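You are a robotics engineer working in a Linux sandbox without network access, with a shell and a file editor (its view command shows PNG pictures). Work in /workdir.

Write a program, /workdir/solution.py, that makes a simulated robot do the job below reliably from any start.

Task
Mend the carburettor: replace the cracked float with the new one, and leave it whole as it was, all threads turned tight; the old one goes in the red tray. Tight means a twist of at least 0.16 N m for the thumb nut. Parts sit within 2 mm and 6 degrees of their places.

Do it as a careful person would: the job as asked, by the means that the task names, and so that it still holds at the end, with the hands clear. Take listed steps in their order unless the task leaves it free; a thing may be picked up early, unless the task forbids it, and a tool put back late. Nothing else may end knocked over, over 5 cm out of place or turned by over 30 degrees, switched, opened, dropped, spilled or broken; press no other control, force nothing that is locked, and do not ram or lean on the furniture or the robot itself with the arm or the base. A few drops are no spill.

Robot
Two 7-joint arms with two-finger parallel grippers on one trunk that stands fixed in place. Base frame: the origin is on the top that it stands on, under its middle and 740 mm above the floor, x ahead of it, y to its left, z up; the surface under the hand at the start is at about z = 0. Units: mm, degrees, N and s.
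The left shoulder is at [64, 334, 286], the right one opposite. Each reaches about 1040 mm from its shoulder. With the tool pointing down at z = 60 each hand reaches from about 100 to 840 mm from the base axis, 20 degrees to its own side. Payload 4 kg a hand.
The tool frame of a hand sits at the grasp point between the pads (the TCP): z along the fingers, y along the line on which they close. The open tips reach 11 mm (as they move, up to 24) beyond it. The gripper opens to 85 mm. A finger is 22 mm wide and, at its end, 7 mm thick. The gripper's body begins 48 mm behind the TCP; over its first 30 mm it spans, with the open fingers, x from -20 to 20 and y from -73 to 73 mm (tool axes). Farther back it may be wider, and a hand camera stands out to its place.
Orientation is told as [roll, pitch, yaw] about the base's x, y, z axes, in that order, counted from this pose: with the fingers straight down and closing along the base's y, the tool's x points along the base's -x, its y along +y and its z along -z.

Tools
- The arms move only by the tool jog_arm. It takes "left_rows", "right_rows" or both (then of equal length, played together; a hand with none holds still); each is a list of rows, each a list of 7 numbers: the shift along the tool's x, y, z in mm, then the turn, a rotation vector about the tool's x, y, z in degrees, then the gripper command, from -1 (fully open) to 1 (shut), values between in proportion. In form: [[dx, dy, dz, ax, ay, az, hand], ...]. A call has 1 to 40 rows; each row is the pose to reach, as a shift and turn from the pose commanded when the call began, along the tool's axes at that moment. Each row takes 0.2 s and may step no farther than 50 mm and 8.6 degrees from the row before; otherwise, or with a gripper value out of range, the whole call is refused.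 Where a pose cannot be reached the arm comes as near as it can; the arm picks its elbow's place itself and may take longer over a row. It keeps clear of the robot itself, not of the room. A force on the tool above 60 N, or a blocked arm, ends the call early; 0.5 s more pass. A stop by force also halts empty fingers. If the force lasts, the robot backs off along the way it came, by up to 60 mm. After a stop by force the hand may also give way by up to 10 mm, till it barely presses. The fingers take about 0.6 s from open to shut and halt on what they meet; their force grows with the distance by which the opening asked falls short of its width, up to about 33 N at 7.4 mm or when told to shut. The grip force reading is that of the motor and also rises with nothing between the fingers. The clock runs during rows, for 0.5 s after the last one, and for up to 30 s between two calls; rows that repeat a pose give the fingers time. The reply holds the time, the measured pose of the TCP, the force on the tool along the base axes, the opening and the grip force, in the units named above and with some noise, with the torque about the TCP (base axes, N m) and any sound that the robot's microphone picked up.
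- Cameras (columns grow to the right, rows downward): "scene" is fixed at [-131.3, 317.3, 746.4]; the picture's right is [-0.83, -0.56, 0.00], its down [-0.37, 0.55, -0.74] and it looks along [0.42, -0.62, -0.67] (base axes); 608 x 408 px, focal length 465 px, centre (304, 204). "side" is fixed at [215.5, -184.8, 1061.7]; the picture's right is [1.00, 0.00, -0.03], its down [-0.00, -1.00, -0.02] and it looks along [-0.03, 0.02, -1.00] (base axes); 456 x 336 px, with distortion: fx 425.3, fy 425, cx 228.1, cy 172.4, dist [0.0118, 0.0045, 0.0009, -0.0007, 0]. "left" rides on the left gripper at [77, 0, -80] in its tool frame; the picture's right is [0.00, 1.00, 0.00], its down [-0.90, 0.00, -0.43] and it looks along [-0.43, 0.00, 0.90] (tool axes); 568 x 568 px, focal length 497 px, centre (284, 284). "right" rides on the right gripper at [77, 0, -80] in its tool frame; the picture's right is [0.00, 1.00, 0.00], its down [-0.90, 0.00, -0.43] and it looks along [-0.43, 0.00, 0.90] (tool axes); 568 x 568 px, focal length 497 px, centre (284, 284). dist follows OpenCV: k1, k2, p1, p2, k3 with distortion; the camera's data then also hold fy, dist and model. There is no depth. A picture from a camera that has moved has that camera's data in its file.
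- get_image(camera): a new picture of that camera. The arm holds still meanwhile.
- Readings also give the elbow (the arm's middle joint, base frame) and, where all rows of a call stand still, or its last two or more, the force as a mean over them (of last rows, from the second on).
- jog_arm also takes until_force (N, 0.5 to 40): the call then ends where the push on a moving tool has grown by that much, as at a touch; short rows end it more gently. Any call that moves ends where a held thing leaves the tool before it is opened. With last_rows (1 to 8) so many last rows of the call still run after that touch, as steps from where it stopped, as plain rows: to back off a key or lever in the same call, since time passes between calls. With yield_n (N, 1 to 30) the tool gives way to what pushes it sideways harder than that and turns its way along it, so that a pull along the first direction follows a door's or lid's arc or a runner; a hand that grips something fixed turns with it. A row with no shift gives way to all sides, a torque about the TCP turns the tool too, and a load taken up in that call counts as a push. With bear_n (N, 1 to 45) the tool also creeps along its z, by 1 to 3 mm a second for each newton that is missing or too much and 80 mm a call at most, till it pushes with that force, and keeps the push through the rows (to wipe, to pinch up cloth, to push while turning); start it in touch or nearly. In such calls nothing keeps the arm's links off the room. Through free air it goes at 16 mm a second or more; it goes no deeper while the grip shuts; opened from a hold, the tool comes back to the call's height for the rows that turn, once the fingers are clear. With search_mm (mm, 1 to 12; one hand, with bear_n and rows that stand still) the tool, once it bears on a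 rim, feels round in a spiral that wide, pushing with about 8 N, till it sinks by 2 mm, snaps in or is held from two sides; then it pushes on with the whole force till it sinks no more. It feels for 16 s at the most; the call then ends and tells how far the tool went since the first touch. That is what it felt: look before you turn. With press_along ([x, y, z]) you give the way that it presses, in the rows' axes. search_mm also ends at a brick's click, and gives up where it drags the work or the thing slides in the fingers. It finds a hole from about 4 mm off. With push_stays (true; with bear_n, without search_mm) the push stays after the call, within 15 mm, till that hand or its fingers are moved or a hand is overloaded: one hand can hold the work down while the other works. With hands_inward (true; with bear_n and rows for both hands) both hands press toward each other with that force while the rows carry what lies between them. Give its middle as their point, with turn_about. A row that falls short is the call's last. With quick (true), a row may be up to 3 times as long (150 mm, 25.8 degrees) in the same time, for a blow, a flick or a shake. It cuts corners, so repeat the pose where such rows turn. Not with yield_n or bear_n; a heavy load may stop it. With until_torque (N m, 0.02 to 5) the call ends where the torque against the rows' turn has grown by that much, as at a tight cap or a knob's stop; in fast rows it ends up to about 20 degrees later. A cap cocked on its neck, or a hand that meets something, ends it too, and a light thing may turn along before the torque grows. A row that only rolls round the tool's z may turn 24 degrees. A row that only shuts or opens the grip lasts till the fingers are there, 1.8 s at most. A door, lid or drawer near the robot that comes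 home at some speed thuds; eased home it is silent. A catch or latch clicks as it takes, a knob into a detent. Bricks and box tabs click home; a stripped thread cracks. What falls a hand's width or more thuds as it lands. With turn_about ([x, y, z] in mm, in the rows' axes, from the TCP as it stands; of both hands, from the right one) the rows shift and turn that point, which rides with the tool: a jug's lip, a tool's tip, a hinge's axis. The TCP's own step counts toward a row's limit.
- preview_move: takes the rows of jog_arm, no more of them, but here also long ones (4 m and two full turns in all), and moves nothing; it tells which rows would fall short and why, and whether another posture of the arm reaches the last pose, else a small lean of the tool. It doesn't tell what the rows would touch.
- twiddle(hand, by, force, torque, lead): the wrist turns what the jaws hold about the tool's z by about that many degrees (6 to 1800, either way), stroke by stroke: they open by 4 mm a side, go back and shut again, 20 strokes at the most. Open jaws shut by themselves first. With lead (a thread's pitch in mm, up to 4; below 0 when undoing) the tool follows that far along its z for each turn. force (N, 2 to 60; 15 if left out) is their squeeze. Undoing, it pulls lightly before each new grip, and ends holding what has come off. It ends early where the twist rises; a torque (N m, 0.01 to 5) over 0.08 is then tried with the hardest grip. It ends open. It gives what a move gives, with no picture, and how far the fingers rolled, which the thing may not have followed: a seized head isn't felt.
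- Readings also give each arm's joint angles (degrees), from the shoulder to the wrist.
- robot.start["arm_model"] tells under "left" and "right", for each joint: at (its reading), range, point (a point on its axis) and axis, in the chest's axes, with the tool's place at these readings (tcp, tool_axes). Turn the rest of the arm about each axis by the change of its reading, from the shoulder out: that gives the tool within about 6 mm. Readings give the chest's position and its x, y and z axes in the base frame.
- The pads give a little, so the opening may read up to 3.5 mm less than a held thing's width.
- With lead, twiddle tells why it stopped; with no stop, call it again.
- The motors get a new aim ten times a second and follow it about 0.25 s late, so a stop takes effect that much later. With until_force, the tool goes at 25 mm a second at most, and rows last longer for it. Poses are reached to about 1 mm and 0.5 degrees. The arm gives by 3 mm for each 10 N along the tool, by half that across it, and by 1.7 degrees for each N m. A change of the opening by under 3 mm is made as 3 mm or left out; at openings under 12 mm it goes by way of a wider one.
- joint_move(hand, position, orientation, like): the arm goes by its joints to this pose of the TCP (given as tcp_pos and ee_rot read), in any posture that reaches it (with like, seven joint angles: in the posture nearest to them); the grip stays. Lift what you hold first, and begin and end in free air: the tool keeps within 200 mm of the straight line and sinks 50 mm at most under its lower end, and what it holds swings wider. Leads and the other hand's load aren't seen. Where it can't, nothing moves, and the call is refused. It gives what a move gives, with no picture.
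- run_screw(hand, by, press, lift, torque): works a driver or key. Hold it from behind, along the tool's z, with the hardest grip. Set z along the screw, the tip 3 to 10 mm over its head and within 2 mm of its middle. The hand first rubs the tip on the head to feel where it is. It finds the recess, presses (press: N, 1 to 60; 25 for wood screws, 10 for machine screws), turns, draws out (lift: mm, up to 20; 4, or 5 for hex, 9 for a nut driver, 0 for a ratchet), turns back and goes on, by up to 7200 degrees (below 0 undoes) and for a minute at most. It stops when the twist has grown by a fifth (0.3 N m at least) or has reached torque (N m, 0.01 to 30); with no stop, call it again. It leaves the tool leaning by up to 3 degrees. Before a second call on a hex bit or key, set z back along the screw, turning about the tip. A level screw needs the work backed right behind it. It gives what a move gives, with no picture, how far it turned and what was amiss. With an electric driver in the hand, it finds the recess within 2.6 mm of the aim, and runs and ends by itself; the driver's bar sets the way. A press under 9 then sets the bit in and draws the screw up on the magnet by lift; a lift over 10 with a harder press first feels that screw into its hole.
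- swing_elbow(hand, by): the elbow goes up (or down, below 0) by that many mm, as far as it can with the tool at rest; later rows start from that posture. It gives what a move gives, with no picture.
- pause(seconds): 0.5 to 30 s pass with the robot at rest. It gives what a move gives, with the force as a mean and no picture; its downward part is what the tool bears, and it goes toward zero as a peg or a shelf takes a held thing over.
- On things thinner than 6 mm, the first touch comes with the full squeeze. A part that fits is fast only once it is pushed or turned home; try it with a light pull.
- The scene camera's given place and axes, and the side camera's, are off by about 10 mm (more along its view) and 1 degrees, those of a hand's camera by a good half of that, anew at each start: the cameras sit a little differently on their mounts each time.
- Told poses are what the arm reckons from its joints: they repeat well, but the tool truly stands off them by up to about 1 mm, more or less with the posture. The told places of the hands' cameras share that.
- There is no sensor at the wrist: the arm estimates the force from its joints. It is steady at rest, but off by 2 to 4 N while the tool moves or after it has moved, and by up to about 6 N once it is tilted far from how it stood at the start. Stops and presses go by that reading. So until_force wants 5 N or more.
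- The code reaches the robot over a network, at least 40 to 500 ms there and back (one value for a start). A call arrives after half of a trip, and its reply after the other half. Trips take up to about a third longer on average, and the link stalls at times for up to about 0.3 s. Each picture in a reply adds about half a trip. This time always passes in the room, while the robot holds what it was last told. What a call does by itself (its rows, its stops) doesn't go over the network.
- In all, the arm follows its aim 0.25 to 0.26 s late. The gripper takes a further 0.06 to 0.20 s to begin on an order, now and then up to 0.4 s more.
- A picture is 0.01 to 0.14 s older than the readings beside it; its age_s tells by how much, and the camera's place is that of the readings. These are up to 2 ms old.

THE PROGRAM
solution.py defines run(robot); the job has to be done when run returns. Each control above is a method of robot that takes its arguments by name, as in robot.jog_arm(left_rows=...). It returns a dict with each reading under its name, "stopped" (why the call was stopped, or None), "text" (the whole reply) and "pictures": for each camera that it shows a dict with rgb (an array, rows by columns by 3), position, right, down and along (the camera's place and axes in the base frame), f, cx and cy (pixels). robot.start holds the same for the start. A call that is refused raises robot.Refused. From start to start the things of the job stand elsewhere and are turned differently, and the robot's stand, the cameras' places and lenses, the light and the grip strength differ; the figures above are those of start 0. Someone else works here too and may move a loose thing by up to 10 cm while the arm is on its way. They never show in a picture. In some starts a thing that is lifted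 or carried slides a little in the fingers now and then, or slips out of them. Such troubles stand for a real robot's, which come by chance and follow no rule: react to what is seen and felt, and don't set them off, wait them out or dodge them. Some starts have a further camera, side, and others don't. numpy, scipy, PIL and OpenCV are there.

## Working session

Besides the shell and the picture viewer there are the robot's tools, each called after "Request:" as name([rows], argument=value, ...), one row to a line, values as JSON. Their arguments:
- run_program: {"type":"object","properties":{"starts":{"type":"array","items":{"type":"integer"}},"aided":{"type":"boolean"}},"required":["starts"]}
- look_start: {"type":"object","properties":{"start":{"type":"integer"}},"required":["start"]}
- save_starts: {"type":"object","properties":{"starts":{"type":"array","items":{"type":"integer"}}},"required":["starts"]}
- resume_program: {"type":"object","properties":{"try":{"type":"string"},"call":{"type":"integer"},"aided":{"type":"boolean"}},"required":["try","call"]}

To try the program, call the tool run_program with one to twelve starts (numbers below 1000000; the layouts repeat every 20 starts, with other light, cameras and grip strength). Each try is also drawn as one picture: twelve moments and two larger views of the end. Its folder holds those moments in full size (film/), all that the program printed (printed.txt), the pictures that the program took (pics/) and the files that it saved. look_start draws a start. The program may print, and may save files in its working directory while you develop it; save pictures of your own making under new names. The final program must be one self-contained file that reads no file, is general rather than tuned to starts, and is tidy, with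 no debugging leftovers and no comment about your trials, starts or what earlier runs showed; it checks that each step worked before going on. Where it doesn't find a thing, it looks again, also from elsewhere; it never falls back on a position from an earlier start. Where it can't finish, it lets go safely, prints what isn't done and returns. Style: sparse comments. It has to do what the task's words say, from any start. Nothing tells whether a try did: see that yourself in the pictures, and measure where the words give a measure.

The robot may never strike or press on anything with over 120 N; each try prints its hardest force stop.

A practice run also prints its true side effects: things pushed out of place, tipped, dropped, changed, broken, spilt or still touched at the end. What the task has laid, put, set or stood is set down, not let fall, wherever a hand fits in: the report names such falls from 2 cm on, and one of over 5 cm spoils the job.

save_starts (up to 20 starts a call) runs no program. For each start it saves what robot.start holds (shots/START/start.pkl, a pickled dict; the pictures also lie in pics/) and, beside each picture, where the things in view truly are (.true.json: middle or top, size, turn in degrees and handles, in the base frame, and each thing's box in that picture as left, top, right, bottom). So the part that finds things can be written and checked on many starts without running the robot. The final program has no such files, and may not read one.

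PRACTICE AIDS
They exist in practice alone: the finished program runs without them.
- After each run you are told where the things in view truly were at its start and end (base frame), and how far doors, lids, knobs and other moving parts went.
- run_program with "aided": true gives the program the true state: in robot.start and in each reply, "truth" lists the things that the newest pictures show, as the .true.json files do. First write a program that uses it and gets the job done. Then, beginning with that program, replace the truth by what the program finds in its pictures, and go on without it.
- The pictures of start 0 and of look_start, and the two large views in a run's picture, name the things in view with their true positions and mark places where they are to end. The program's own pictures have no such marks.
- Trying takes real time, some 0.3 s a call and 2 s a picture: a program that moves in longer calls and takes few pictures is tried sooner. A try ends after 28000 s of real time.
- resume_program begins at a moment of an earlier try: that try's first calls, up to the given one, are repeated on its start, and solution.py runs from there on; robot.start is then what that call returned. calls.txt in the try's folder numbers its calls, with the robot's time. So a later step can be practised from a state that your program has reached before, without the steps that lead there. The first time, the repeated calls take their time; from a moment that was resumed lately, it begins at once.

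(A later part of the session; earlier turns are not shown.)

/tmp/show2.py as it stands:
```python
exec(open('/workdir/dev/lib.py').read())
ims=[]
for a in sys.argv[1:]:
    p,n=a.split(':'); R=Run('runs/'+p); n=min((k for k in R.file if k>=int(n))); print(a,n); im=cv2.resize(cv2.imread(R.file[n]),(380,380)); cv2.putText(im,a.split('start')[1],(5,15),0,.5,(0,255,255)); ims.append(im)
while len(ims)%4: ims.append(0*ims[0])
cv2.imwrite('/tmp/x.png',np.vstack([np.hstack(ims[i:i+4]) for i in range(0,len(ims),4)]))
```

Request:
run_program(starts=[72,73,74,75,76,77,78,79,80,81,82,84], aided=true)

```text
start 72: the program ran to its end; ended at 937 s after 557 calls; force stops 0; side effects: none; picture: runs/024_start72/film.png
truly, at the start (base frame, mm): new float middle [236.0, -34.0, 9.0], turned 54.0 degrees; float chamber cover middle [320.0, -100.0, 104.0], turned -90.0 degrees; thumb nut middle [320.0, -62.0, 127.0], turned -90.0 degrees; thumb nut middle [320.0, -138.0, 127.0], turned -90.0 degrees; red tray top [326.0, -327.0, 4.0], turned -97.0 degrees; leaflet middle [574.0, -198.0, 133.0], turned -74.0 degrees; red tray middle [326.0, -327.0, 14.0], turned -97.0 degrees
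truly, at the end (base frame, mm): new float middle [185.0, -30.0, 9.0], turned 0.0 degrees; baffle ring middle [410.0, -210.0, 5.0], turned 112.0 degrees; float chamber cover middle [476.0, 37.0, 20.0], turned -147.0 degrees; thumb nut middle [366.0, 45.0, 7.0], turned -92.0 degrees; thumb nut middle [260.0, 15.0, 7.0], turned -8.0 degrees; cracked float middle [324.0, -323.0, 13.0], turned -163.0 degrees; red tray top [326.0, -327.0, 4.0], turned -97.0 degrees; leaflet middle [574.0, -198.0, 133.0], turned -74.0 degrees
246 486.2 FAILED cover there is no room to grip the cover
nut@30+113 cover@226-21 ring@247+38 cra@285+50 new@335+35 ring@370+39 ring@427+40 ring@500+39
The float is replaced and both nuts are tight.
calls 557 t 937.3 cpu 24

start 73: the program ran to its end; ended at 1571 s after 881 calls; force stops 0; side effects: none; picture: runs/024_start73/film.png
truly, at the start (base frame, mm): new float middle [601.0, 18.0, 9.0], turned 151.0 degrees; float chamber cover middle [450.0, 20.0, 104.0], turned 0.0 degrees; thumb nut middle [412.0, 20.0, 127.0], turned 0.0 degrees; thumb nut middle [488.0, 20.0, 127.0], turned 0.0 degrees; red tray top [738.0, -78.0, 4.0], turned 16.0 degrees; leaflet middle [395.0, 333.0, 133.0], turned -4.0 degrees
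truly, at the end (base frame, mm): 
564 1072.6 ! jog_arm right hand out of reach, approached as far as the arm can: row 9 (row 9: joint 4 at its end (1 is at the shoulder); short by 6.0 
565 1073.5 ! jog_arm right hand out of reach, approached as far as the arm can: row 1 (row 1: joint 4 at its end (1 is at the shoulder); short by 19.0
567 1081.2 ! jog_arm right hand out of reach, approached as far as the arm can: row 10 (row 10: joint 4 at its end (1 is at the shoulder); short by 6.
570 1087.8 ! jog_arm right hand out of reach, approached as far as the arm can: row 12 (row 12: joint 4 at its end (1 is at the shoulder); short by 5.
573 1094.4 ! jog_arm right hand out of reach, approached as far as the arm can: row 12 (row 12: joint 4 at its end (1 is at the shoulder); short by 5.
576 1101.4 ! jog_arm right hand out of reach, approached as far as the arm can: row 12 (row 12: joint 4 at its end (1 is at the shoulder); short by 5.
579 1108.0 ! jog_arm right hand out of reach, approached as far as the arm can: row 12 (row 12: joint 4 at its end (1 is at the shoulder); short by 5.
582 1114.5 ! jog_arm right hand out of reach, approached as far as the arm can: row 12 (row 12: joint 4 at its end (1 is at the shoulder); short by 4.
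585 1121.0 ! jog_arm right hand out of reach, approached as far as the arm can: row 12 (row 12: joint 4 at its end (1 is at the shoulder); short by 5.
nut@42+110 nut@152+101 cover@253+42 ring@295+66 cra@361-235 new@596+37 ring@633+43 cover@676+35 nut@842+38
The float is replaced and both nuts are tight.
calls 881 t 1570.6 cpu 52

start 74: the program ran to its end; ended at 1271 s after 726 calls; force stops 0; side effects: none; picture: runs/024_start74/film.png
truly, at the start (base frame, mm): new float middle [774.0, -14.0, 9.0], turned 38.0 degrees; float chamber cover middle [500.0, 30.0, 104.0], turned -180.0 degrees; thumb nut middle [538.0, 30.0, 127.0], turned -180.0 degrees; thumb nut middle [462.0, 30.0, 127.0], turned -180.0 degrees; red tray top [347.0, -54.0, 4.0], turned -157.0 degrees; leaflet middle [462.0, -303.0, 133.0], turned 173.0 degrees; red tray middle [347.0, -54.0, 14.0], turned -157.0 degrees
truly, at the end (base frame, mm): new float middle [501.0, 30.0, 93.0], turned -14.0 degrees; float chamber cover middle [501.0, 30.0, 104.0], turned 180.0 degrees; thumb nut middle [501.0, -90.0, 7.0], turned -159.0 degrees; thumb nut middle [621.0, 45.0, 7.0], turned -126.0 degrees; cracked float middle [341.0, -52.0, 13.0], turned 145.0 degrees; red tray top [347.0, -54.0, 4.0], turned -157.0 degrees; leaflet middle [462.0, -303.0, 133.0], turned 173.0 degrees; red tray middle [347.0, -54.0, 14.0], turned -157.0 degrees
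nut@30+110 cra@266+52 new@318+86 new@536+43 ring@579+60 cover@639+64
The float is replaced and both nuts are tight.
calls 726 t 1270.9 cpu 29

start 75: the program ran to its end; ended at 2323 s after 1052 calls; force stops 0; side effects: ca baffle on the floor; picture: runs/024_start75/film.png
truly, at the start (base frame, mm): new float middle [327.0, 95.0, 9.0], turned -63.0 degrees; float chamber cover middle [270.0, -150.0, 104.0], turned -90.0 degrees; thumb nut middle [270.0, -112.0, 127.0], turned -90.0 degrees; thumb nut middle [270.0, -188.0, 127.0], turned -90.0 degrees; red tray top [364.0, -368.0, 4.0], turned -79.0 degrees; leaflet middle [567.0, -157.0, 133.0], turned -93.0 degrees; red tray middle [364.0, -368.0, 14.0], turned -79.0 degrees
truly, at the end (base frame, mm): new float middle [364.0, -60.0, 9.0], turned -83.0 degrees; float chamber cover middle [155.0, -46.0, 20.0], turned -108.0 degrees; thumb nut middle [259.0, -31.0, 7.0], turned -33.0 degrees; thumb nut middle [395.0, -151.0, 7.0], turned -50.0 degrees; cracked float middle [368.0, -367.0, 13.0], turned -177.0 degrees; red tray top [364.0, -368.0, 4.0], turned -79.0 degrees; leaflet middle [568.0, -152.0, 133.0], turned -93.0 degrees; red tray middle [364.0, -368.0, 14.0], turned -79.0 degrees
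887 2043.1 FAILED baffle ring the baffle ring is not to be found
905 2073.2 ! jog_arm stopped in row 4 (right hand): the held thing left the tool; the commanded pose is now the measured one
nut@31+107 cover@223+36 ring@259+44 cra@303+46 new@349+62 ring@411-477 cover@888+55
The float is replaced and both nuts are tight.
calls 1052 t 2322.6 cpu 75

start 76: the program ran to its end; ended at 1183 s after 647 calls; force stops 0; side effects: none; picture: runs/024_start76/film.png
truly, at the start (base frame, mm): new float middle [251.0, 92.0, 9.0], turned -137.0 degrees; float chamber cover middle [270.0, -50.0, 104.0], turned -90.0 degrees; thumb nut middle [270.0, -12.0, 127.0], turned -90.0 degrees; thumb nut middle [270.0, -88.0, 127.0], turned -90.0 degrees; red tray top [252.0, -328.0, 4.0], turned -63.0 degrees; leaflet middle [579.0, -113.0, 133.0], turned -75.0 degrees; red tray middle [252.0, -328.0, 14.0], turned -63.0 degrees
truly, at the end (base frame, mm): new float middle [199.0, 60.0, 9.0], turned -134.0 degrees; baffle ring middle [348.0, -27.0, 5.0], turned -102.0 degrees; float chamber cover middle [350.0, -180.0, 20.0], turned -153.0 degrees; thumb nut middle [395.0, -45.0, 7.0], turned -105.0 degrees; thumb nut middle [320.0, 57.0, 7.0], turned -137.0 degrees; cracked float middle [249.0, -321.0, 13.0], turned 87.0 degrees; red tray top [252.0, -328.0, 4.0], turned -63.0 degrees; leaflet middle [580.0, -113.0, 133.0], turned -76.0 degrees
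466 893.7 FAILED baffle ring there is no room to grip the baffle ring
nut@31+110 nut@141+103 cra@285+60 ring@369-98 nut@488+39 cover@527+38
The float is replaced and both nuts are tight.
calls 647 t 1182.8 cpu 34

start 77: the program ran to its end; ended at 1215 s after 662 calls; force stops 0; side effects: none; picture: runs/024_start77/film.png
truly, at the start (base frame, mm): new float middle [253.0, 32.0, 9.0], turned -66.0 degrees; float chamber cover middle [270.0, -100.0, 104.0], turned -90.0 degrees; thumb nut middle [270.0, -62.0, 127.0], turned -90.0 degrees; thumb nut middle [270.0, -138.0, 127.0], turned -90.0 degrees; red tray top [246.0, -250.0, 4.0], turned -99.0 degrees; leaflet middle [582.0, -55.0, 133.0], turned -87.0 degrees; red tray middle [246.0, -250.0, 14.0], turned -99.0 degrees
truly, at the end (base frame, mm): new float middle [253.0, 32.0, 9.0], turned -66.0 degrees; baffle ring middle [184.0, -1.0, 5.0], turned 60.0 degrees; float chamber cover middle [396.0, -210.0, 20.0], turned -159.0 degrees; thumb nut middle [429.0, -83.0, 12.0], turned 36.0 degrees; thumb nut middle [363.0, -15.0, 7.0], turned -142.0 degrees; cracked float middle [270.0, -100.0, 93.0], turned -90.0 degrees; red tray top [246.0, -250.0, 4.0], turned -99.0 degrees; leaflet middle [586.0, -54.0, 133.0], turned -86.0 degrees; red tray middle [246.0, -250.0, 14.0], turned -99.0 degrees
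379 737.9 FAILED cracked float the fingers do not get round the cracked float
423 816.2 FAILED new float the fingers do not get round the new float
nut@30+105 nut@135+105 cover@240+33 ring@273+42 cra@315-65 new@380-44 nut@466+36 ring@523+36 ring@559+39 nut@617+44
The float is replaced and both nuts are tight.
calls 662 t 1214.8 cpu 27

start 78: the program ran to its end; ended at 1217 s after 663 calls; force stops 0; side effects: none; picture: runs/024_start78/film.png
truly, at the start (base frame, mm): new float middle [416.0, 7.0, 9.0], turned -109.0 degrees; float chamber cover middle [370.0, -150.0, 104.0], turned -90.0 degrees; thumb nut middle [370.0, -112.0, 127.0], turned -90.0 degrees; thumb nut middle [370.0, -188.0, 127.0], turned -90.0 degrees; red tray top [346.0, -368.0, 4.0], turned -101.0 degrees; leaflet middle [674.0, -108.0, 133.0], turned -71.0 degrees; red tray middle [346.0, -368.0, 14.0], turned -101.0 degrees
truly, at the end (base frame, mm): 
567 1037.0 FAILED new float the fingers do not get round the new float
nut@119+115 ring@252+38 cra@290+49 ring@362+44 cover@447+43 ring@490+37 new@527-41 ring@568+41 nut@626+36
The float is replaced and both nuts are tight.
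calls 663 t 1216.7 cpu 33

start 79: the program ran to its end; ended at 1415 s after 744 calls; force stops 0; side effects: none; picture: runs/024_start79/film.png
truly, at the start (base frame, mm): new float middle [378.0, -20.0, 9.0], turned 159.0 degrees; float chamber cover middle [550.0, 20.0, 104.0], turned 0.0 degrees; thumb nut middle [512.0, 20.0, 127.0], turned 0.0 degrees; thumb nut middle [588.0, 20.0, 127.0], turned 0.0 degrees; red tray top [702.0, -48.0, 4.0], turned -2.0 degrees; leaflet middle [452.0, 224.0, 133.0], turned -14.0 degrees; red tray middle [702.0, -48.0, 14.0], turned -2.0 degrees
truly, at the end (base frame, mm): new float middle [455.0, -120.0, 9.0], turned 147.0 degrees; baffle ring middle [576.0, -37.0, 14.0], turned -3.0 degrees; float chamber cover middle [380.0, -45.0, 20.0], turned 41.0 degrees; thumb nut middle [543.0, -136.0, 12.0], turned 65.0 degrees; thumb nut middle [424.0, 44.0, 7.0], turned -22.0 degrees; cracked float middle [705.0, -49.0, 13.0], turned 79.0 degrees; red tray top [702.0, -48.0, 4.0], turned -2.0 degrees; red tray middle [702.0, -48.0, 14.0], turned -2.0 degrees; leaflet middle [453.0, 225.0, 133.0], turned -13.0 degrees
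266 529.3 ! jog_arm stopped in row 5 (right hand): the held thing left the tool; the commanded pose is now the measured one
543 1088.5 FAILED baffle ring the fingers do not get round the baffle ring
cover@211+41 cra@290+42 new@332+55 ring@387-157 nut@563+39 cover@602+44 nut@702+41
The float is replaced and both nuts are tight.
calls 744 t 1414.9 cpu 37

start 80: the program ran to its end; ended at 1361 s after 814 calls; force stops 0; side effects: none; picture: runs/024_start80/film.png
truly, at the start (base frame, mm): new float middle [249.0, 70.0, 9.0], turned 170.0 degrees; float chamber cover middle [320.0, -150.0, 104.0], turned -90.0 degrees; thumb nut middle [320.0, -112.0, 127.0], turned -90.0 degrees; thumb nut middle [320.0, -188.0, 127.0], turned -90.0 degrees; red tray top [216.0, -403.0, 4.0], turned -123.0 degrees; leaflet middle [526.0, -123.0, 133.0], turned -92.0 degrees; red tray middle [216.0, -403.0, 14.0], turned -123.0 degrees
truly, at the end (base frame, mm): new float middle [249.0, 70.0, 9.0], turned 170.0 degrees; baffle ring middle [323.0, -119.0, 97.0], turned 19.0 degrees; float chamber cover middle [185.0, -75.0, 20.0], turned -116.0 degrees; thumb nut middle [360.0, -33.0, 7.0], turned 65.0 degrees; thumb nut middle [673.0, 265.0, 12.0], turned 26.0 degrees; cracked float middle [320.0, -150.0, 93.0], turned -90.0 degrees; red tray top [216.0, -403.0, 4.0], turned -123.0 degrees
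300 580.2 FAILED second nut the second nut is not to be found
580 1159.9 ! jog_arm right hand out of reach, approached as far as the arm can: row 37 (row 37: the arm would meet the other arm; short by 3.0 mm and 
581 1161.8 ! jog_arm right hand out of reach, approached as far as the arm can: row 2 (row 2: joint 4 at its end (1 is at the shoulder); short by 9.0 
582 1163.7 ! jog_arm right hand out of reach, approached as far as the arm can: row 4 (row 4: the arm would meet the other arm; short by 11.0 mm and 3
594 1193.5 ! jog_arm right hand out of reach, approached as far as the arm can: row 5 (row 5: the arm would meet the other arm; short by 22.0 mm and 0
595 1194.4 ! jog_arm right hand out of reach, approached as far as the arm can: row 1 (row 1: the arm would meet the other arm; short by 29.0 mm and 0
596 1195.5 ! jog_arm right hand out of reach, approached as far as the arm can: row 1 (row 1: the arm would meet the other arm; short by 28.0 mm and 0
597 1196.4 ! jog_arm right hand out of reach, approached as far as the arm can: row 1 (row 1: the arm would meet the other arm; short by 29.0 mm and 0
598 1197.6 ! jog_arm right hand out of reach, approached as far as the arm can: row 1 (row 1: the arm would meet the other arm; short by 28.0 mm and 0
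nut@31+104 nut@135-166 cover@301+41 ring@342-298 cra@640-26 new@666-25 cover@691-26 nut@717-26
The float is replaced and both nuts are tight.
calls 744 t 1361.2 cpu 64

start 81: the program ran to its end; ended at 1813 s after 854 calls; force stops 0; side effects: none; picture: runs/024_start81/film.png
truly, at the start (base frame, mm): new float middle [221.0, 7.0, 9.0], turned -51.0 degrees; float chamber cover middle [320.0, -150.0, 104.0], turned -90.0 degrees; thumb nut middle [320.0, -112.0, 127.0], turned -90.0 degrees; thumb nut middle [320.0, -188.0, 127.0], turned -90.0 degrees; red tray top [402.0, -443.0, 4.0], turned -82.0 degrees; red tray middle [402.0, -443.0, 14.0], turned -82.0 degrees; leaflet middle [650.0, -196.0, 133.0], turned -74.0 degrees
truly, at the end (base frame, mm): new float middle [410.0, -46.0, 9.0], turned -42.0 degrees; baffle ring middle [426.0, -226.0, 5.0], turned -157.0 degrees; float chamber cover middle [243.0, -128.0, 21.0], turned 24.0 degrees; thumb nut middle [320.0, -31.0, 7.0], turned -29.0 degrees; thumb nut middle [466.0, -142.0, 11.0], turned 24.0 degrees; cracked float middle [400.0, -440.0, 13.0], turned 176.0 degrees; red tray top [402.0, -443.0, 4.0], turned -82.0 degrees; leaflet middle [650.0, -196.0, 133.0], turned -74.0 degrees; red tray middle [402.0, -443.0, 14.0], turned -82.0 degrees
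219 489.1 ! jog_arm stopped in row 4 (right hand): the held thing left the tool; the commanded pose is now the measured one
462 953.5 ! jog_arm stopped in row 5 (right hand): the held thing left the tool; the commanded pose is now the measured one
557 1246.4 ! jog_arm stopped in row 1 (right hand): the held thing left the tool; the commanded pose is now the measured one
687 1501.0 FAILED cover there is no room to grip the cover
nut@119+133 cra@292+46 cover@385+230 nut@615+43 cover@658-30 ring@688+37 new@748+34 ring@782+35 nut@817+36
The float is replaced and both nuts are tight.
calls 854 t 1813.2 cpu 147

start 82: the program ran to its end; ended at 1135 s after 746 calls; force stops 0; side effects: none; picture: runs/024_start82/film.png
truly, at the start (base frame, mm): new float middle [321.0, 87.0, 9.0], turned -22.0 degrees; float chamber cover middle [320.0, -100.0, 104.0], turned -90.0 degrees; thumb nut middle [320.0, -62.0, 127.0], turned -90.0 degrees; thumb nut middle [320.0, -138.0, 127.0], turned -90.0 degrees; red tray top [298.0, -289.0, 4.0], turned -124.0 degrees; red tray middle [298.0, -289.0, 14.0], turned -124.0 degrees; leaflet middle [590.0, -203.0, 133.0], turned -84.0 degrees
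truly, at the end (base frame, mm): 
649 1009.8 FAILED new float the new float is not to be found
nut@30+102 ring@237+39 cra@276+56 new@332+48 ring@380+47 nut@453+40 ring@511+36 new@547-103 ring@650+38 nut@705+40
The float is replaced and both nuts are tight.
calls 746 t 1135.0 cpu 28

start 84: the program ran to its end; ended at 1581 s after 856 calls; force stops 0; side effects: none; picture: runs/024_start84/film.png
truly, at the start (base frame, mm): new float middle [469.0, -89.0, 9.0], turned 24.0 degrees; float chamber cover middle [550.0, 20.0, 104.0], turned 0.0 degrees; thumb nut middle [512.0, 20.0, 127.0], turned 0.0 degrees; thumb nut middle [588.0, 20.0, 127.0], turned 0.0 degrees; red tray top [725.0, -98.0, 4.0], turned 6.0 degrees; leaflet middle [494.0, 300.0, 133.0], turned -9.0 degrees; red tray middle [725.0, -98.0, 14.0], turned 6.0 degrees
truly, at the end (base frame, mm): 
nut@30+119 nut@149+108 ring@279+36 cra@315+67 new@382+43 cover@452+110 cover@587+47 ring@634+37 ring@709+51 cover@760+53 nut@813+42
The float is replaced and both nuts are tight.
calls 856 t 1581.2 cpu 57
```

```bash
cd /workdir && cat > /tmp/n.sh <<'EOF'
#!/bin/bash
# n.sh run from to [width]
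awk -v a=$2 -v b=$3 '$1>=a && $1<=b' /workdir/runs/$1/notes.txt | grep -v "\. settle\|stops so far: [0-9]*$" | sed -E 's/^ *([0-9]+) +[0-9.]+ +/\1 /; s/ err \[[^]]*\]//; s/ g [0-9.]+ J/ J/; s/right hand out of reach, approached as far as the arm can: //; s/ +/ /g; s/\[ /[/g' | cut -c1-${4:-170}
EOF
chmod +x /tmp/n.sh; /tmp/n.sh 024_start72 232 246; echo; /tmp/n.sh 024_start76 440 466; echo; /tmp/n.sh 024_start81 672 687
```

```text
232 . feel 122.0 10 -> True at [319. -99.5 121.5] tw 49 w 85.2 F [1. -0.1 2.9] J [37 22 -6 120 3 39 46]
234 . measure cover 4 -> True top [319.2 -99.6 120. ] yaw 90.6 s0.60 true [320.0, -100.0, 104.0] yaw -90.0 tilt 0
236 . shut kind -> True at [318.8 -99.6 121.9] tw 49 w 55.6 F [0.3 0.6 2.2] J [37 22 -6 120 3 39 46]
237 . feel 173.5 18 -> True at [319.4 -98.9 173.8] tw 49 w 55.6 F [-0.4 -0.5 -0.6] J [38 16 -4 116 1 49 48]
237 < take cover -> True 
237 > lay_aside cover
237 INJECT drop cover [213.9, 74.7, 138.3] /bring/lay_aside/travel
239 x travel P[215. 75. 82.8] h69 l0 p0 Slipped()
239 x lay_aside cover Slipped()
240 > find cover [214. 74.8 138.4]
241 . travel P[303. 144.8 309.1] h39 l0 p0 -> True at [302.6 144.8 309.3] tw -24 w 85.2 F [0. -1.5 0.4] J [64 32 2 63 -1 85 -24]
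244 . travel P[551.3 13.1 310.3] h-17 l0 p0 -> True at [550.8 12.9 310.9] tw -52 w 85.2 F [-0.3 3. 1.9] J [40 43 16 43 -11 95 -46]
246 . recognise [455.5 41.5 0. ] F[473.3 37.5 36. ] t0 s0.68
246 < find cover [214. 74.8 138.4] -> None top [473.3 37.5 36. ] tilt 0 line 33.51680639413696 true [476.0, 37.0, 20.0] yaw -147.0 tilt 180
246 > take cover
246 x take cover Trouble('there is no room to grip the cover')
246 x bring cover f Trouble('there is no room to grip the cover')
246 FAILED cover there is no room to grip the cover
246 > withdraw 

442 . travel P[329.1 -24.2 208. ] h49 l0 p0 -> True at [328.9 -24.7 208.1] tw 0 w 39.9 F [-0.2 -0.5 0.8] J [35 21 -18 102 7 59 -6]
444 . recognise [317.6 -36.9 84. ] F[311.4 -35.4 95.6] t45 s0.34
445 . travel P[270.5 -97.4 124. ] h-69 l0 p0 -> True at [271.1 -98.2 123.8] tw -117 w 39.9 F [-1.1 -0.2 -0.4] J [49 18 2 126 -1 36 -116]
447 . recognise [264.7 -81.2 0. ] F[274.4 -76.3 15.9] t45 s-0.14
450 . travel P[641.7 -431.1 308.9] h70 l0 p0 -> True at [642.2 -431.4 307.5] tw 79 w 39.9 F [0.3 0. 0.1] J [-12 42 -5 46 3 93 78]
453 . travel P[495.5 -652. 113.9] h-70 l40 p40 -> True at [496. -652.4 112.7] tw -33 w 39.9 F [-0.4 0. 0.2] J [11 43 46 118 19 2 -70]
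455 . recognise [517.7 -711.7 0. ] F[526.6 -705.1 18.5] t80 s0.39
457 . travel P[512.8 -654.9 114.3] h95 l20 p-20 -> True at [514.3 -654.8 113.5] tw 131 w 39.9 F [-1.8 -0.8 -0.6] J [-46 43 -33 92 53 52 84]
459 . recognise [517.7 -711.7 0. ] F[508.1 -712.6 11.2] t44 s0.38
461 . travel P[543.5 -650.9 113.9] h-83 l40 p40 -> True at [544.3 -651.1 112.8] tw -49 w 39.9 F [-1.2 -0.8 0.9] J [8 47 38 101 25 25 -89]
463 . recognise [551.5 -714. 0. ] F[560.3 -699.5 13.5] t90 s0.13
464 . travel P[699.1 -643.9 113.9] h-75 l40 p40 -> True at [699.9 -643.7 112.8] tw -49 w 39.9 F [-0.8 -0.2 0.8] J [1 56 26 71 22 39 -79]
466 . recognise [716. -705.2 0. ] F[729.2 -707.8 24.4] t85 s0.67
466 < find baffle ring [369.7 -39.2 13.5] -> None top [729.2 -707.8 24.4] tilt 85 line -0.041960007960382226 true [367.0, -36.0, 14.0] yaw -128.0 tilt 90
466 x take baffle ring Trouble('there is no room to grip the baffle ring')
466 x bring baffle ring f Trouble('there is no room to grip the baffle ring')
466 FAILED baffle ring there is no room to grip the baffle ring
466 > withdraw 

672 > find cover [208.5 -81.3 193.9]
673 . travel P[269.4 0.5 309. ] h58 l0 p0 -> True at [269.5 1.2 308.5] tw -0 w 85.2 F [0.9 -0.8 0.2] J [20 19 -51 91 15 77 -15]
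676 . travel P[302.2 -55. 310.1] h49 l0 p0 -> True at [301.7 -54.4 309.4] tw -0 w 85.2 F [-0.5 -0.6 -0.6] J [10 14 -48 96 10 76 -11]
678 . recognise [236.5 -130.3 0. ] F[244.9 -125.5 6.5] t173 s0.69
678 < find cover [208.5 -81.3 193.9] -> None top [244.9 -125.5 6.5] tilt 173 line -156.0870062172282 true [243.0, -128.0, 21.0] yaw 24.0 tilt 174
678 > take cover
678 > find cover [244.9 -125.5 6.5]
679 . travel P[319.5 -45.9 309. ] h47 l0 p0 -> True at [319.3 -45.2 308.6] tw -0 w 85.2 F [0.2 -0.4 -0.1] J [12 16 -47 93 12 76 -13]
682 . travel P[339.7 -30.3 394.1] h47 l0 p0 -> True at [339.4 -29.2 393.2] tw -0 w 85.2 F [0.1 0.2 0.8] J [15 18 -46 74 13 93 -12]
684 . recognise [271.9 -103.8 84. ] F[277.3 -87.2 129.8] t17 s0.27
685 . travel P[317.9 -71.2 310.1] h45 l0 p0 -> True at [318.1 -70.2 309.6] tw -0 w 85.2 F [0.7 -1.4 0.7] J [7 13 -47 95 10 76 -11]
687 . recognise [247.7 -142.3 0. ] F[245.1 -125.8 6.1] t173 s0.68
687 < find cover [244.9 -125.5 6.5] -> None top [245.1 -125.8 6.1] tilt 173 line -156.0621635607023 true [243.0, -128.0, 21.0] yaw 24.0 tilt 174
687 x take cover Trouble('there is no room to grip the cover')
687 x bring cover f Trouble('there is no room to grip the cover')
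687 FAILED cover there is no room to grip the cover
687 > withdraw 
```

```bash
cd /workdir && /tmp/n.sh 024_start77 318 350; echo; /tmp/n.sh 024_start78 533 567
```

```text
319 . measure cracked float 5 -> True top [270.6 -99.5 102. ] yaw 89.3 s0.80 
321 . feel 110.0 10 -> True at [270.8 -99.7 109.5] tw 42 w 57.6 F [-0.4 -0.5 1.3] J [12 27 -46 126 31 38 10]
323 . measure cracked float 4 -> True top [270.5 -99.4 102. ] yaw 89.3 s0.74 
328 . shut kind -> True at [270.3 -99.6 110.3] tw 42 w 43.9 F [-1.2 -0.4 0.7] J [12 27 -46 126 31 38 10]
328 INJECT drop cracked float [270.4, -99.2, 122.0] /bring/take
330 x feel 146.0 18 Slipped()
330 x take cracked float Slipped()
331 > find cracked float [270.1 -98. 126.3]
332 . travel P[340. -16.1 312.5] h48 l0 p0 -> True at [339.8 -16.3 307.8] tw -0 w 57.6 F [-1.7 -1.2 -0.1] J [16 22 -47 86 16 79 -16]
335 . travel P[279. -85.5 215.7] h48 l0 p0 -> True at [278.4 -86.3 211.5] tw -0 w 57.6 F [-0.1 -2.3 -0.2] J [8 15 -49 114 14 57 -16]
337 . recognise [266.7 -100.2 84. ] F[269.9 -99. 102. ] t0 s0.77
337 < find cracked float [270.1 -98. 126.3] -> None top [269.9 -99. 102. ] tilt 0 line None 
337 > take cracked float
338 . travel P[269.9 -99. 155. ] h89 l0 p0 -> True at [270. -100.3 150.6] tw 41 w 57.6 F [-0.4 -1.3 0.6] J [7 22 -53 123 25 46 14]
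340 . measure cracked float 5 -> True top [270.3 -98.9 102. ] yaw 0.0 s0.75 
343 . feel 110.0 10 -> False at [270.2 -100. 102.1] tw 42 w 58.0 F [-1.6 -0.5 3.8] J [12 29 -47 127 35 38 5]
345 . travel P[270.3 -98.9 155. ] h89 l0 p0 -> True at [270.5 -99.9 150.8] tw 42 w 57.6 F [-0.2 -0.3 0.3] J [6 23 -54 122 26 47 13]
347 . measure cracked float 5 -> True top [270.1 -98.9 102. ] yaw 0.0 s0.75 
350 . feel 110.0 10 -> False at [270.3 -100.3 101.7] tw 41 w 58.0 F [0.6 -1.5 2.8] J [13 29 -46 127 35 38 5]

533 . feel 110.0 10 -> True at [369. -148.6 109.7] tw 59 w 57.5 F [-1.5 -0.5 -2.5] J [-4 33 -49 118 36 45 23]
535 . measure new float 4 -> True top [369. -149.1 102. ] yaw 0.0 s0.85 true [369.0, -150.0, 93.0] yaw -92.0 tilt 0
541 . shut kind -> True at [369.5 -149.1 111.2] tw 59 w 44.0 F [-1. 2.4 0.7] J [-5 33 -49 118 36 45 23]
542 . feel 146.0 18 -> True at [368.6 -149.7 146.3] tw 59 w 44.0 F [-0.8 -0.1 -3.4] J [-8 29 -53 116 31 50 27]
542 < take new float -> True 
542 > lay_aside new float
542 INJECT drop new float [333.6, -120.9, 176.2] /bring/lay_aside/travel
544 x travel P[245. -75. 71.8] h54 l0 p0 Slipped()
544 x lay_aside new float Slipped()
545 > find new float [333.7 -120.9 176.1]
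546 . travel P[415.6 -52.6 309.2] h38 l0 p0 -> True at [415.1 -53.1 309.5] tw -0 w 58.3 F [-1.1 -1. -3.1] J [9 26 -45 81 18 81 -16]
550 . travel P[411.1 -136.9 309.2] h29 l0 p0 -> True at [410.1 -137. 309.4] tw -0 w 58.3 F [1.5 1.5 -2.3] J [-5 18 -45 90 13 77 -14]
554 . travel P[489.7 -37.2 309.2] h34 l0 p0 -> True at [489.4 -37.6 310. ] tw -0 w 58.3 F [-2.4 -0.7 -2.1] J [13 35 -41 66 22 86 -16]
558 . travel P[484. -128.6 309.2] h25 l0 p0 -> True at [483.3 -129.3 310. ] tw -0 w 58.3 F [-0.3 0.4 -1.6] J [-1 28 -42 77 18 82 -16]
562 . travel P[386.4 54.2 309.2] h50 l0 p0 -> True at [387. 54. 310.] tw -0 w 58.3 F [0.1 -2.2 -3.2] J [25 34 -47 70 24 86 -18]
565 . travel P[101.4 -97.6 125.5] h-1 l10 p-10 -> True at [101.1 -96.5 125.5] tw -81 w 58.3 F [-1.2 -0.2 -1.4] J [33 16 -41 136 1 35 -75]
567 . recognise [63.6 -97.3 0. ] F[60. -97.1 18. ] t0 s0.98
567 < find new float [333.7 -120.9 176.1] -> None top [60. -97.1 18. ] tilt 0 line None 
567 > take new float
567 . travel P[72.3 -100.4 72.7] h165 l45 p45 -> False at [101. -96.5 125.4] tw -81 w 58.3 F [-1. -0.4 -1.6] J [34 16 -41 136 1 34 -76]
567 . travel P[70. -94.5 73.7] h195 l35 p35 -> False at [101. -96.5 125.4] tw -81 w 58.3 F [-1. -0.4 -1.6] J [34 16 -41 136 1 34 -76]
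567 . travel P[69. -97.1 73.7] h0 l30 p-30 -> False at [101. -96.5 125.4] tw -81 w 58.3 F [-1. -0.4 -1.6] J [34 16 -41 136 1 34 -76]
567 . travel P[70.5 -91.1 73.4] h30 l42 p-42 -> False at [101. -96.5 125.4] tw -81 w 58.3 F [-1. -0.4 -1.6] J [34 16 -41 136 1 34 -76]
567 . travel P[72.3 -100.4 72.7] h165 l45 p45 -> False at [101. -96.5 125.4] tw -81 w 58.3 F [-1. -0.4 -1.6] J [34 16 -41 136 1 34 -76]
567 . travel P[70. -94.5 73.7] h195 l35 p35 -> False at [101. -96.5 125.4] tw -81 w 58.3 F [-1. -0.4 -1.6] J [34 16 -41 136 1 34 -76]
567 x take new float Trouble('the fingers do not get round the new float')
567 x bring new float f Trouble('the fingers do not get round the new float')
567 FAILED new float the fingers do not get round the new float
567 > withdraw 
```

```bash
cd /workdir && /tmp/n.sh 024_start76 395 440 | grep -v travel; echo; /tmp/n.sh 024_start79 400 543 | grep -v "travel\|> find" | head -50; python /tmp/show2.py 024_start72:242 024_start72:246 024_start81:678 024_start76:466 024_start79:543 024_start78:567 024_start76:425 024_start76:435 >/dev/null
```

```text
396 . recognise [265.6 -79.7 0. ] F[274. -75.3 13.4] t87 s-0.07
403 . recognise [446.5 -708.8 0. ] F[441.1 -699.2 13.5] t90 s0.17
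406 . recognise [583. -707. 0.] F[592.5 -708.3 13.5] t90 s0.22
409 . recognise [327.5 -707. 0. ] F[319.9 -699.1 13.5] t90 s0.16
412 . recognise [369.5 -707. 0. ] F[376.9 -699.9 13.5] t90 s0.14
419 . recognise [311.6 -39.9 84. ] F[307.5 -34.4 104.8] t46 s0.20
422 . recognise [198. -52.5 0. ] F[204.5 -46.3 13.5] t90 s-0.27
425 . recognise [317.6 -31.9 102. ] F[312.6 -26.3 122.5] t44 s0.30
428 . recognise [292.5 -70. 0. ] F[281.8 -69.4 18.4] t41 s-0.31
435 . recognise [520. 203. 0.] F[506.2 202.9 13.5] t90 s-0.40
438 . recognise [362.5 -35. 0. ] F[369.7 -39.2 13.5] t90 s0.89
438 < find baffle ring [356.6 -41.2 158. ] -> None top [369.7 -39.2 13.5] tilt 90 line -39.008731670873225 true [367.0, -36.0, 14.0] yaw -128.0 tilt 90
438 > take baffle ring
438 > find baffle ring [369.7 -39.2 13.5]

402 . shut kind -> True at [589.3 -150.1 24.1] tw -0 w 26.8 F [0.2 -1.1 -0.8] J [19 52 1 81 -1 48 1]
402 < take baffle ring -> True 
402 > fit baffle ring
404 x fit baffle ring Slipped()
411 . recognise [560.2 -27. 84. ] F[574.8 -7.9 124.4] t2 s0.13
414 . recognise [659.5 252. 0. ] F[671.2 246.4 13.5] t90 s-0.14
417 . recognise [519.5 17.5 0. ] F[524.1 26.5 17.9] t51 s-0.07
420 . recognise [572. -38.5 0. ] F[575.6 -41.7 13.5] t90 s0.90
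420 < find baffle ring [561.5 -7. 157.7] -> None top [575.6 -41.7 13.5] tilt 90 line -90.93687311477312 true [576.0, -37.0, 14.0] yaw -3.0 tilt 90
420 > take baffle ring
426 . recognise [559.2 -27. 84. ] F[574.2 -8.2 124. ] t3 s0.07
429 . recognise [519.6 21.3 0. ] F[523.6 15.3 21.8] t50 s-0.14
433 . recognise [572.1 -34.7 0. ] F[576. -32.5 13.5] t90 s0.80
433 < find baffle ring [575.6 -41.7 13.5] -> None top [576. -32.5 13.5] tilt 90 line 87.52762145579368 true [576.0, -37.0, 14.0] yaw -3.0 tilt 90
437 . feel 25.0 10 -> False at [575.8 -51.6 77.3] tw 59 w 40.0 F [0.1 -1.6 0. ] J [-20 62 -42 93 -29 31 111]
445 . recognise [560.2 -27. 84. ] F[574.4 -8.3 123.3] t2 s0.10
448 . recognise [520. 20. 0.] F[530.2 31.4 13.5] t90 s-0.14
452 . recognise [570.8 -36. 0. ] F[575.8 -32.5 13.5] t90 s0.73
452 < find baffle ring [576. -32.5 13.5] -> None top [575.8 -32.5 13.5] tilt 90 line 87.65758511554026 true [576.0, -37.0, 14.0] yaw -3.0 tilt 90
456 . feel 26.8 10 -> False at [575.7 -49.8 80.9] tw -121 w 40.0 F [-1.1 -2.3 -0.4] J [6 50 -2 93 -60 47 -54]
463 . recognise [560.2 -27. 84. ] F[575. -7.7 125.3] t1 s0.13
466 . recognise [519.8 20. 0. ] F[529.7 13.8 11.2] t47 s-0.06
470 . recognise [572.3 -36. 0. ] F[575.6 -41.4 13.5] t90 s0.74
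470 < find baffle ring [575.8 -32.5 13.5] -> None top [575.6 -41.4 13.5] tilt 90 line -92.50827168191195 true [576.0, -37.0, 14.0] yaw -3.0 tilt 90
474 . feel 27.1 10 -> False at [575.9 -44.9 87.5] tw 59 w 40.0 F [-0.6 -1.7 -0.4] J [-2 51 -34 86 4 39 66]
481 . recognise [558.2 -27. 84. ] F[574.2 -7.7 124.9] t3 s0.11
484 . recognise [519.6 21.6 0. ] F[523.4 15.5 22.2] t52 s-0.15
488 . recognise [568.6 -34.4 0. ] F[576.1 -32.5 13.5] t90 s0.78
488 < find baffle ring [575.6 -41.4 13.5] -> None top [576.1 -32.5 13.5] tilt 90 line 87.67055702617725 true [576.0, -37.0, 14.0] yaw -3.0 tilt 90
492 . feel 26.4 10 -> False at [576.3 -42.4 89.8] tw -122 w 40.0 F [-0.4 -0.6 -1.3] J [26 46 8 82 -27 49 -96]
499 . recognise [560.2 -26. 84. ] F[571.9 -11.4 114.9] t6 s0.10
502 . recognise [520.1 20. 0. ] F[512.8 26.7 42.6] t5 s-0.28
506 . recognise [572.6 -36. 0. ] F[575.9 -32.5 13.5] t90 s0.76
506 < find baffle ring [576.1 -32.5 13.5] -> None top [575.9 -32.5 13.5] tilt 90 line 87.62459999803605 true [576.0, -37.0, 14.0] yaw -3.0 tilt 90
510 . feel 25.0 10 -> False at [575.4 -51.1 47.2] tw 59 w 40.0 F [0.4 -0.3 -1.1] J [-25 72 -54 92 -2 26 92]
519 . recognise [519.9 20. 0. ] F[522.8 20.3 9. ] t0 s-0.27
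522 . recognise [559.2 -26. 84. ] F[574. -8.1 123.2] t4 s0.05
525 . recognise [572.4 -36. 0. ] F[576.2 -32.7 13.5] t90 s0.76
525 < find baffle ring [575.9 -32.5 13.5] -> None top [576.2 -32.7 13.5] tilt 90 line 87.56981727569762 true [576.0, -37.0, 14.0] yaw -3.0 tilt 90
529 . feel 26.8 10 -> False at [576.1 -49.9 80.5] tw -121 w 40.0 F [-1.7 -1.2 -0.5] J [-5 52 -21 93 -45 38 -64]
537 . recognise [520.2 19.8 0. ] F[520.2 20.2 16.7] t23 s-0.29
540 . recognise [558.2 -27. 84. ] F[574.2 -7.6 126.1] t12 s0.19
543 . recognise [572.7 -36.2 0. ] F[575.8 -41.6 13.5] t90 s0.78
543 < find baffle ring [576.2 -32.7 13.5] -> None top [575.8 -41.6 13.5] tilt 90 line -92.17988521274222 true [576.0, -37.0, 14.0] yaw -3.0 tilt 90
543 x take baffle ring Trouble('the fingers do not get round the baffle ring')
543 x bring baffle ring f Trouble('the fingers do not get round the baffle ring')
543 FAILED baffle ring the fingers do not get round the baffle ring
543 > withdraw 
```

View /tmp/x.png

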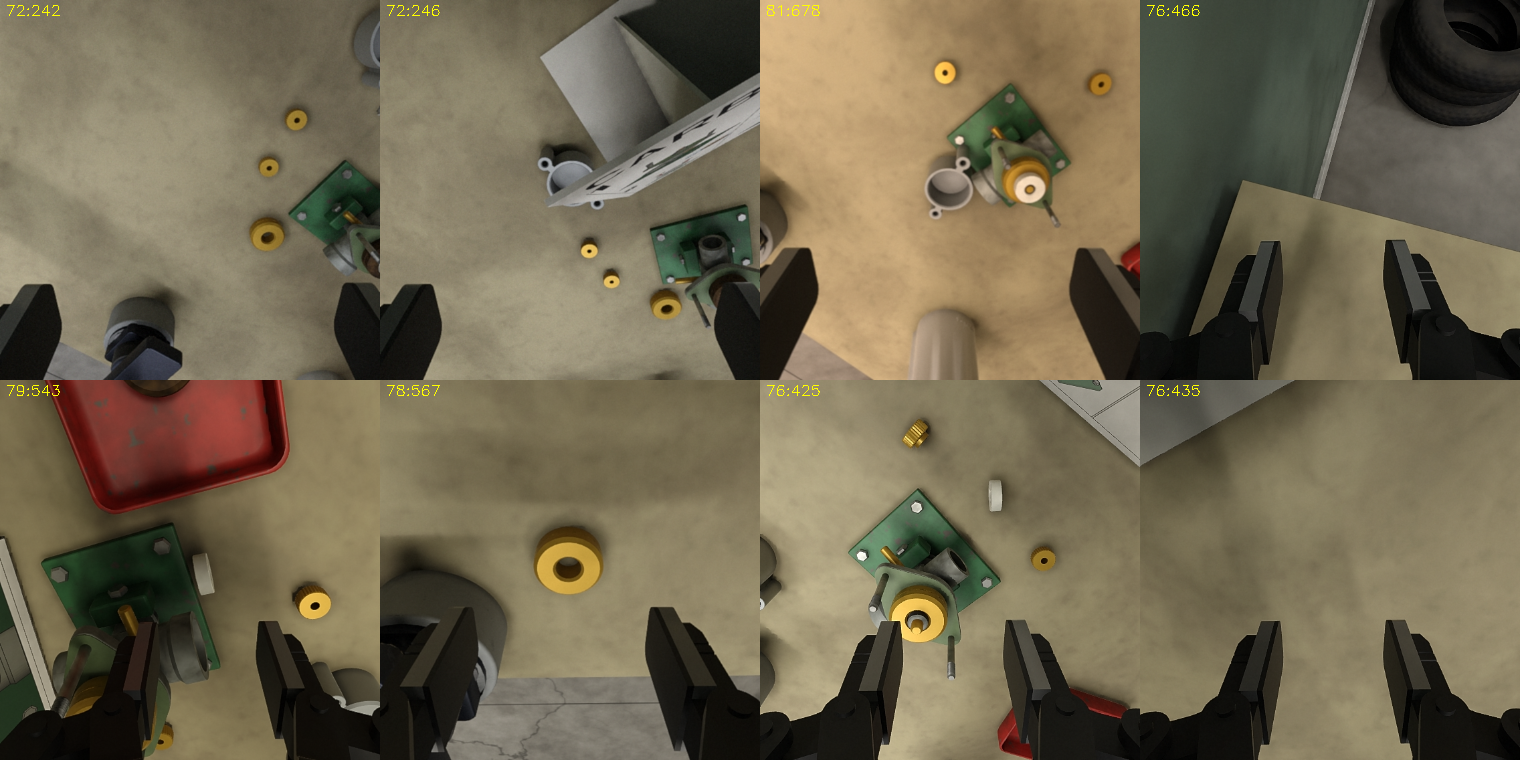

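```bash
cd /workdir && /tmp/n.sh 024_start73 361 600 150 | grep -E "INJECT|< find|FAILED|lay_in_tray|in_tray|set_down|lay_aside|shut|see_tray" | head -40; /tmp/n.sh 024_start73 560 570 200; echo;  /tmp/n.sh 024_start82 547 650 130 | grep -E "INJECT|recognise|find" | head -24
```

```text
361 < lay_aside baffle ring -> True 
374 . shut kind -> True at [450.2 20.6 110.4] tw -42 w 43.9 F [1.5 0.3 0.3] J [14 52 -53 85 44 66 -76]
375 > lay_in_tray cracked float
375 INJECT drop cracked float [689.4, -49.4, 177.1] /bring/lay_in_tray/travel
377 x lay_in_tray cracked float Slipped()
385 < find cracked float [689.4 -49.4 176.9] -> None top [711.1 -115.1 22.3] tilt 0 line None true [711.0, -116.0, 13.0] yaw 116.0 tilt 0
394 . shut kind -> True at [711.1 -115.2 30.8] tw -0 w 46.4 F [-0.1 1.6 0.1] J [4 76 -55 41 54 80 -19]
394 > lay_in_tray cracked float
397 . see_tray view [731.6 -72.8 0. ] -> False M[731.6 -72.8 0. ] y15 s0.96 true [([706.0, -34.0, 71.0], 81.0)]
404 . see_tray view [623.1 27.6 0. ] -> False M[731.6 -72.8 0. ] y15 s0.96 true [([684.0, -57.0, 201.0], -72.0)]
407 . see_tray view [731.6 -20.3 0. ] -> False M[731.6 -72.8 0. ] y15 s0.96 true [([692.0, -134.0, 193.0], -125.0)]
411 . see_tray view [668.6 -209.3 0. ] -> False M[731.6 -72.8 0. ] y15 s0.96 true [([670.0, -106.0, 201.0], 71.0)]
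414 . see_tray view [689.6 0.7 0. ] -> False M[731.6 -72.8 0. ] y15 s0.96 true []
422 . see_tray view [440.7 121.3 0. ] -> False M[731.6 -72.8 0. ] y15 s0.96 true []
425 . see_tray view [513. 28. 0.] -> False M[731.6 -72.8 0. ] y15 s0.96 true []
428 . see_tray view [488.5 57.8 0. ] -> False M[731.6 -72.8 0. ] y15 s0.96 true []
431 . see_tray view [420.8 147. 0. ] -> False M[731.6 -72.8 0. ] y15 s0.96 true []
438 . see_tray view [302.1 250.2 0. ] -> False M[731.6 -72.8 0. ] y15 s0.96 true []
441 . see_tray view [324. 232.8 0. ] -> False M[731.6 -72.8 0. ] y15 s0.96 true []
444 . see_tray view [519.1 519.8 0. ] -> False M[731.6 -72.8 0. ] y15 s0.96 true []
447 . see_tray view [355.5 241.5 0. ] -> False M[731.6 -72.8 0. ] y15 s0.96 true []
460 . see_tray view [839.5 -134. 0. ] -> False M[731.6 -72.8 0. ] y15 s0.96 true []
463 . see_tray view [800. -147. 0.] -> False M[731.6 -72.8 0. ] y15 s0.96 true []
466 . see_tray view [989. -108.5 0. ] -> False M[731.6 -72.8 0. ] y15 s0.96 true []
469 . see_tray view [958.7 -127.2 0. ] -> False M[731.6 -72.8 0. ] y15 s0.96 true []
476 . see_tray view [817.5 52.5 0. ] -> False M[731.6 -72.8 0. ] y15 s0.96 true []
479 . see_tray view [864.8 141.8 0. ] -> False M[731.6 -72.8 0. ] y15 s0.96 true []
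482 . see_tray view [894.5 186.7 0. ] -> False M[731.6 -72.8 0. ] y15 s0.96 true []
485 . see_tray view [877. 168. 0.] -> False M[731.6 -72.8 0. ] y15 s0.96 true []
493 . see_tray view [555. 31.5 0. ] -> False M[731.6 -72.8 0. ] y15 s0.96 true []
496 . see_tray view [628.5 14. 0. ] -> False M[731.6 -72.8 0. ] y15 s0.96 true []
499 . see_tray view [674. 0. 0.] -> False M[731.6 -72.8 0. ] y15 s0.96 true []
502 . see_tray view [621.5 -157.5 0. ] -> False M[731.6 -72.8 0. ] y15 s0.96 true []
509 . see_tray view [541. -24.5 0. ] -> False M[731.6 -72.8 0. ] y15 s0.96 true [([606.0, 56.0, 194.0], 33.0)]
512 . see_tray view [569. -7. 0.] -> False M[731.6 -72.8 0. ] y15 s0.96 true [([672.0, 4.0, 194.0], -13.0)]
515 . see_tray view [583. 45.5 0. ] -> False M[731.6 -72.8 0. ] y15 s0.96 true [([666.0, -15.0, 194.0], -54.0)]
518 . see_tray view [542.8 -63. 0. ] -> False M[731.6 -72.8 0. ] y15 s0.96 true [([613.0, 13.0, 194.0], 29.0)]
525 . see_tray view [471. 112. 0.] -> False M[731.6 -72.8 0. ] y15 s0.96 true []
528 . see_tray view [467.5 190.8 0. ] -> False M[731.6 -72.8 0. ] y15 s0.96 true []
531 . see_tray view [464. 143.5 0. ] -> False M[731.6 -72.8 0. ] y15 s0.96 true []
560 . see_tray view [872.3 180.8 0. ] -> False M[731.6 -72.8 0. ] y15 s0.96 true [([812.0, 182.0, 219.0], 32.0)]
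561 . travel P[782.7 104.6 222.5] h31 l35 p35 -> True at [782.4 105.3 223. ] tw -0 w 46.8 F [0.9 0.4 -2. ] J [19 63 -46 39 50 54 -18]
563 . see_tray view [845.2 141.3 0. ] -> True M[881.9 160. 0. ] y117 s0.81 true [([801.0, 154.0, 222.0], 31.0)]
563 < find_tray -> None 
564 ! jog_arm row 9 (row 9: joint 4 at its end (1 is at the shoulder); short by 6.0 mm and 7.0 degrees)
565 ! jog_arm row 1 (row 1: joint 4 at its end (1 is at the shoulder); short by 19.0 mm and 0.0 degrees)
566 . straighten [-110. -110. -110.] -> None at [735.3 31.6 369.8] tw 0 w 46.8 F [0.7 0.5 -2.1] J [34 46 22 34 -19 72 6]
567 ! jog_arm row 10 (row 10: joint 4 at its end (1 is at the shoulder); short by 6.0 mm and 7.0 degrees)
569 . straighten [-110. -96.4 -110. ] -> None at [721.3 19.3 369.3] tw 0 w 46.8 F [1. 0.8 -1.8] J [34 47 24 30 -20 79 6]
569 . travel P[870.1 152.9 85.6] h31 l50 p50 -> False at [721.3 19.3 369.3] tw 0 w 46.8 F [1. 0.8 -1.8] J [34 47 24 30 -20 79 6]
570 ! jog_arm row 12 (row 12: joint 4 at its end (1 is at the shoulder); short by 5.0 mm and 6.0 degrees)

562 INJECT drop new float [384.7, -149.6, 176.0] /bring/lay_aside/travel
565 > find new float [384.6 -149.6 175.9]
571 . recognise [482.6 -128.6 0. ] F[474.3 -131.1 27. ] t47 s0.39
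574 . recognise [482.6 -128.6 0. ] F[475.2 -129.6 21.8] t90 s0.37
581 . recognise [481.5 -129.5 0. ] F[474.5 -131.2 26.8] t47 s0.36
584 . recognise [481.5 -129.5 0. ] F[473.8 -128.1 18.8] t92 s0.36
649 x find new float [384.6 -149.6 175.9] Trouble('the new float is not to be found')
```

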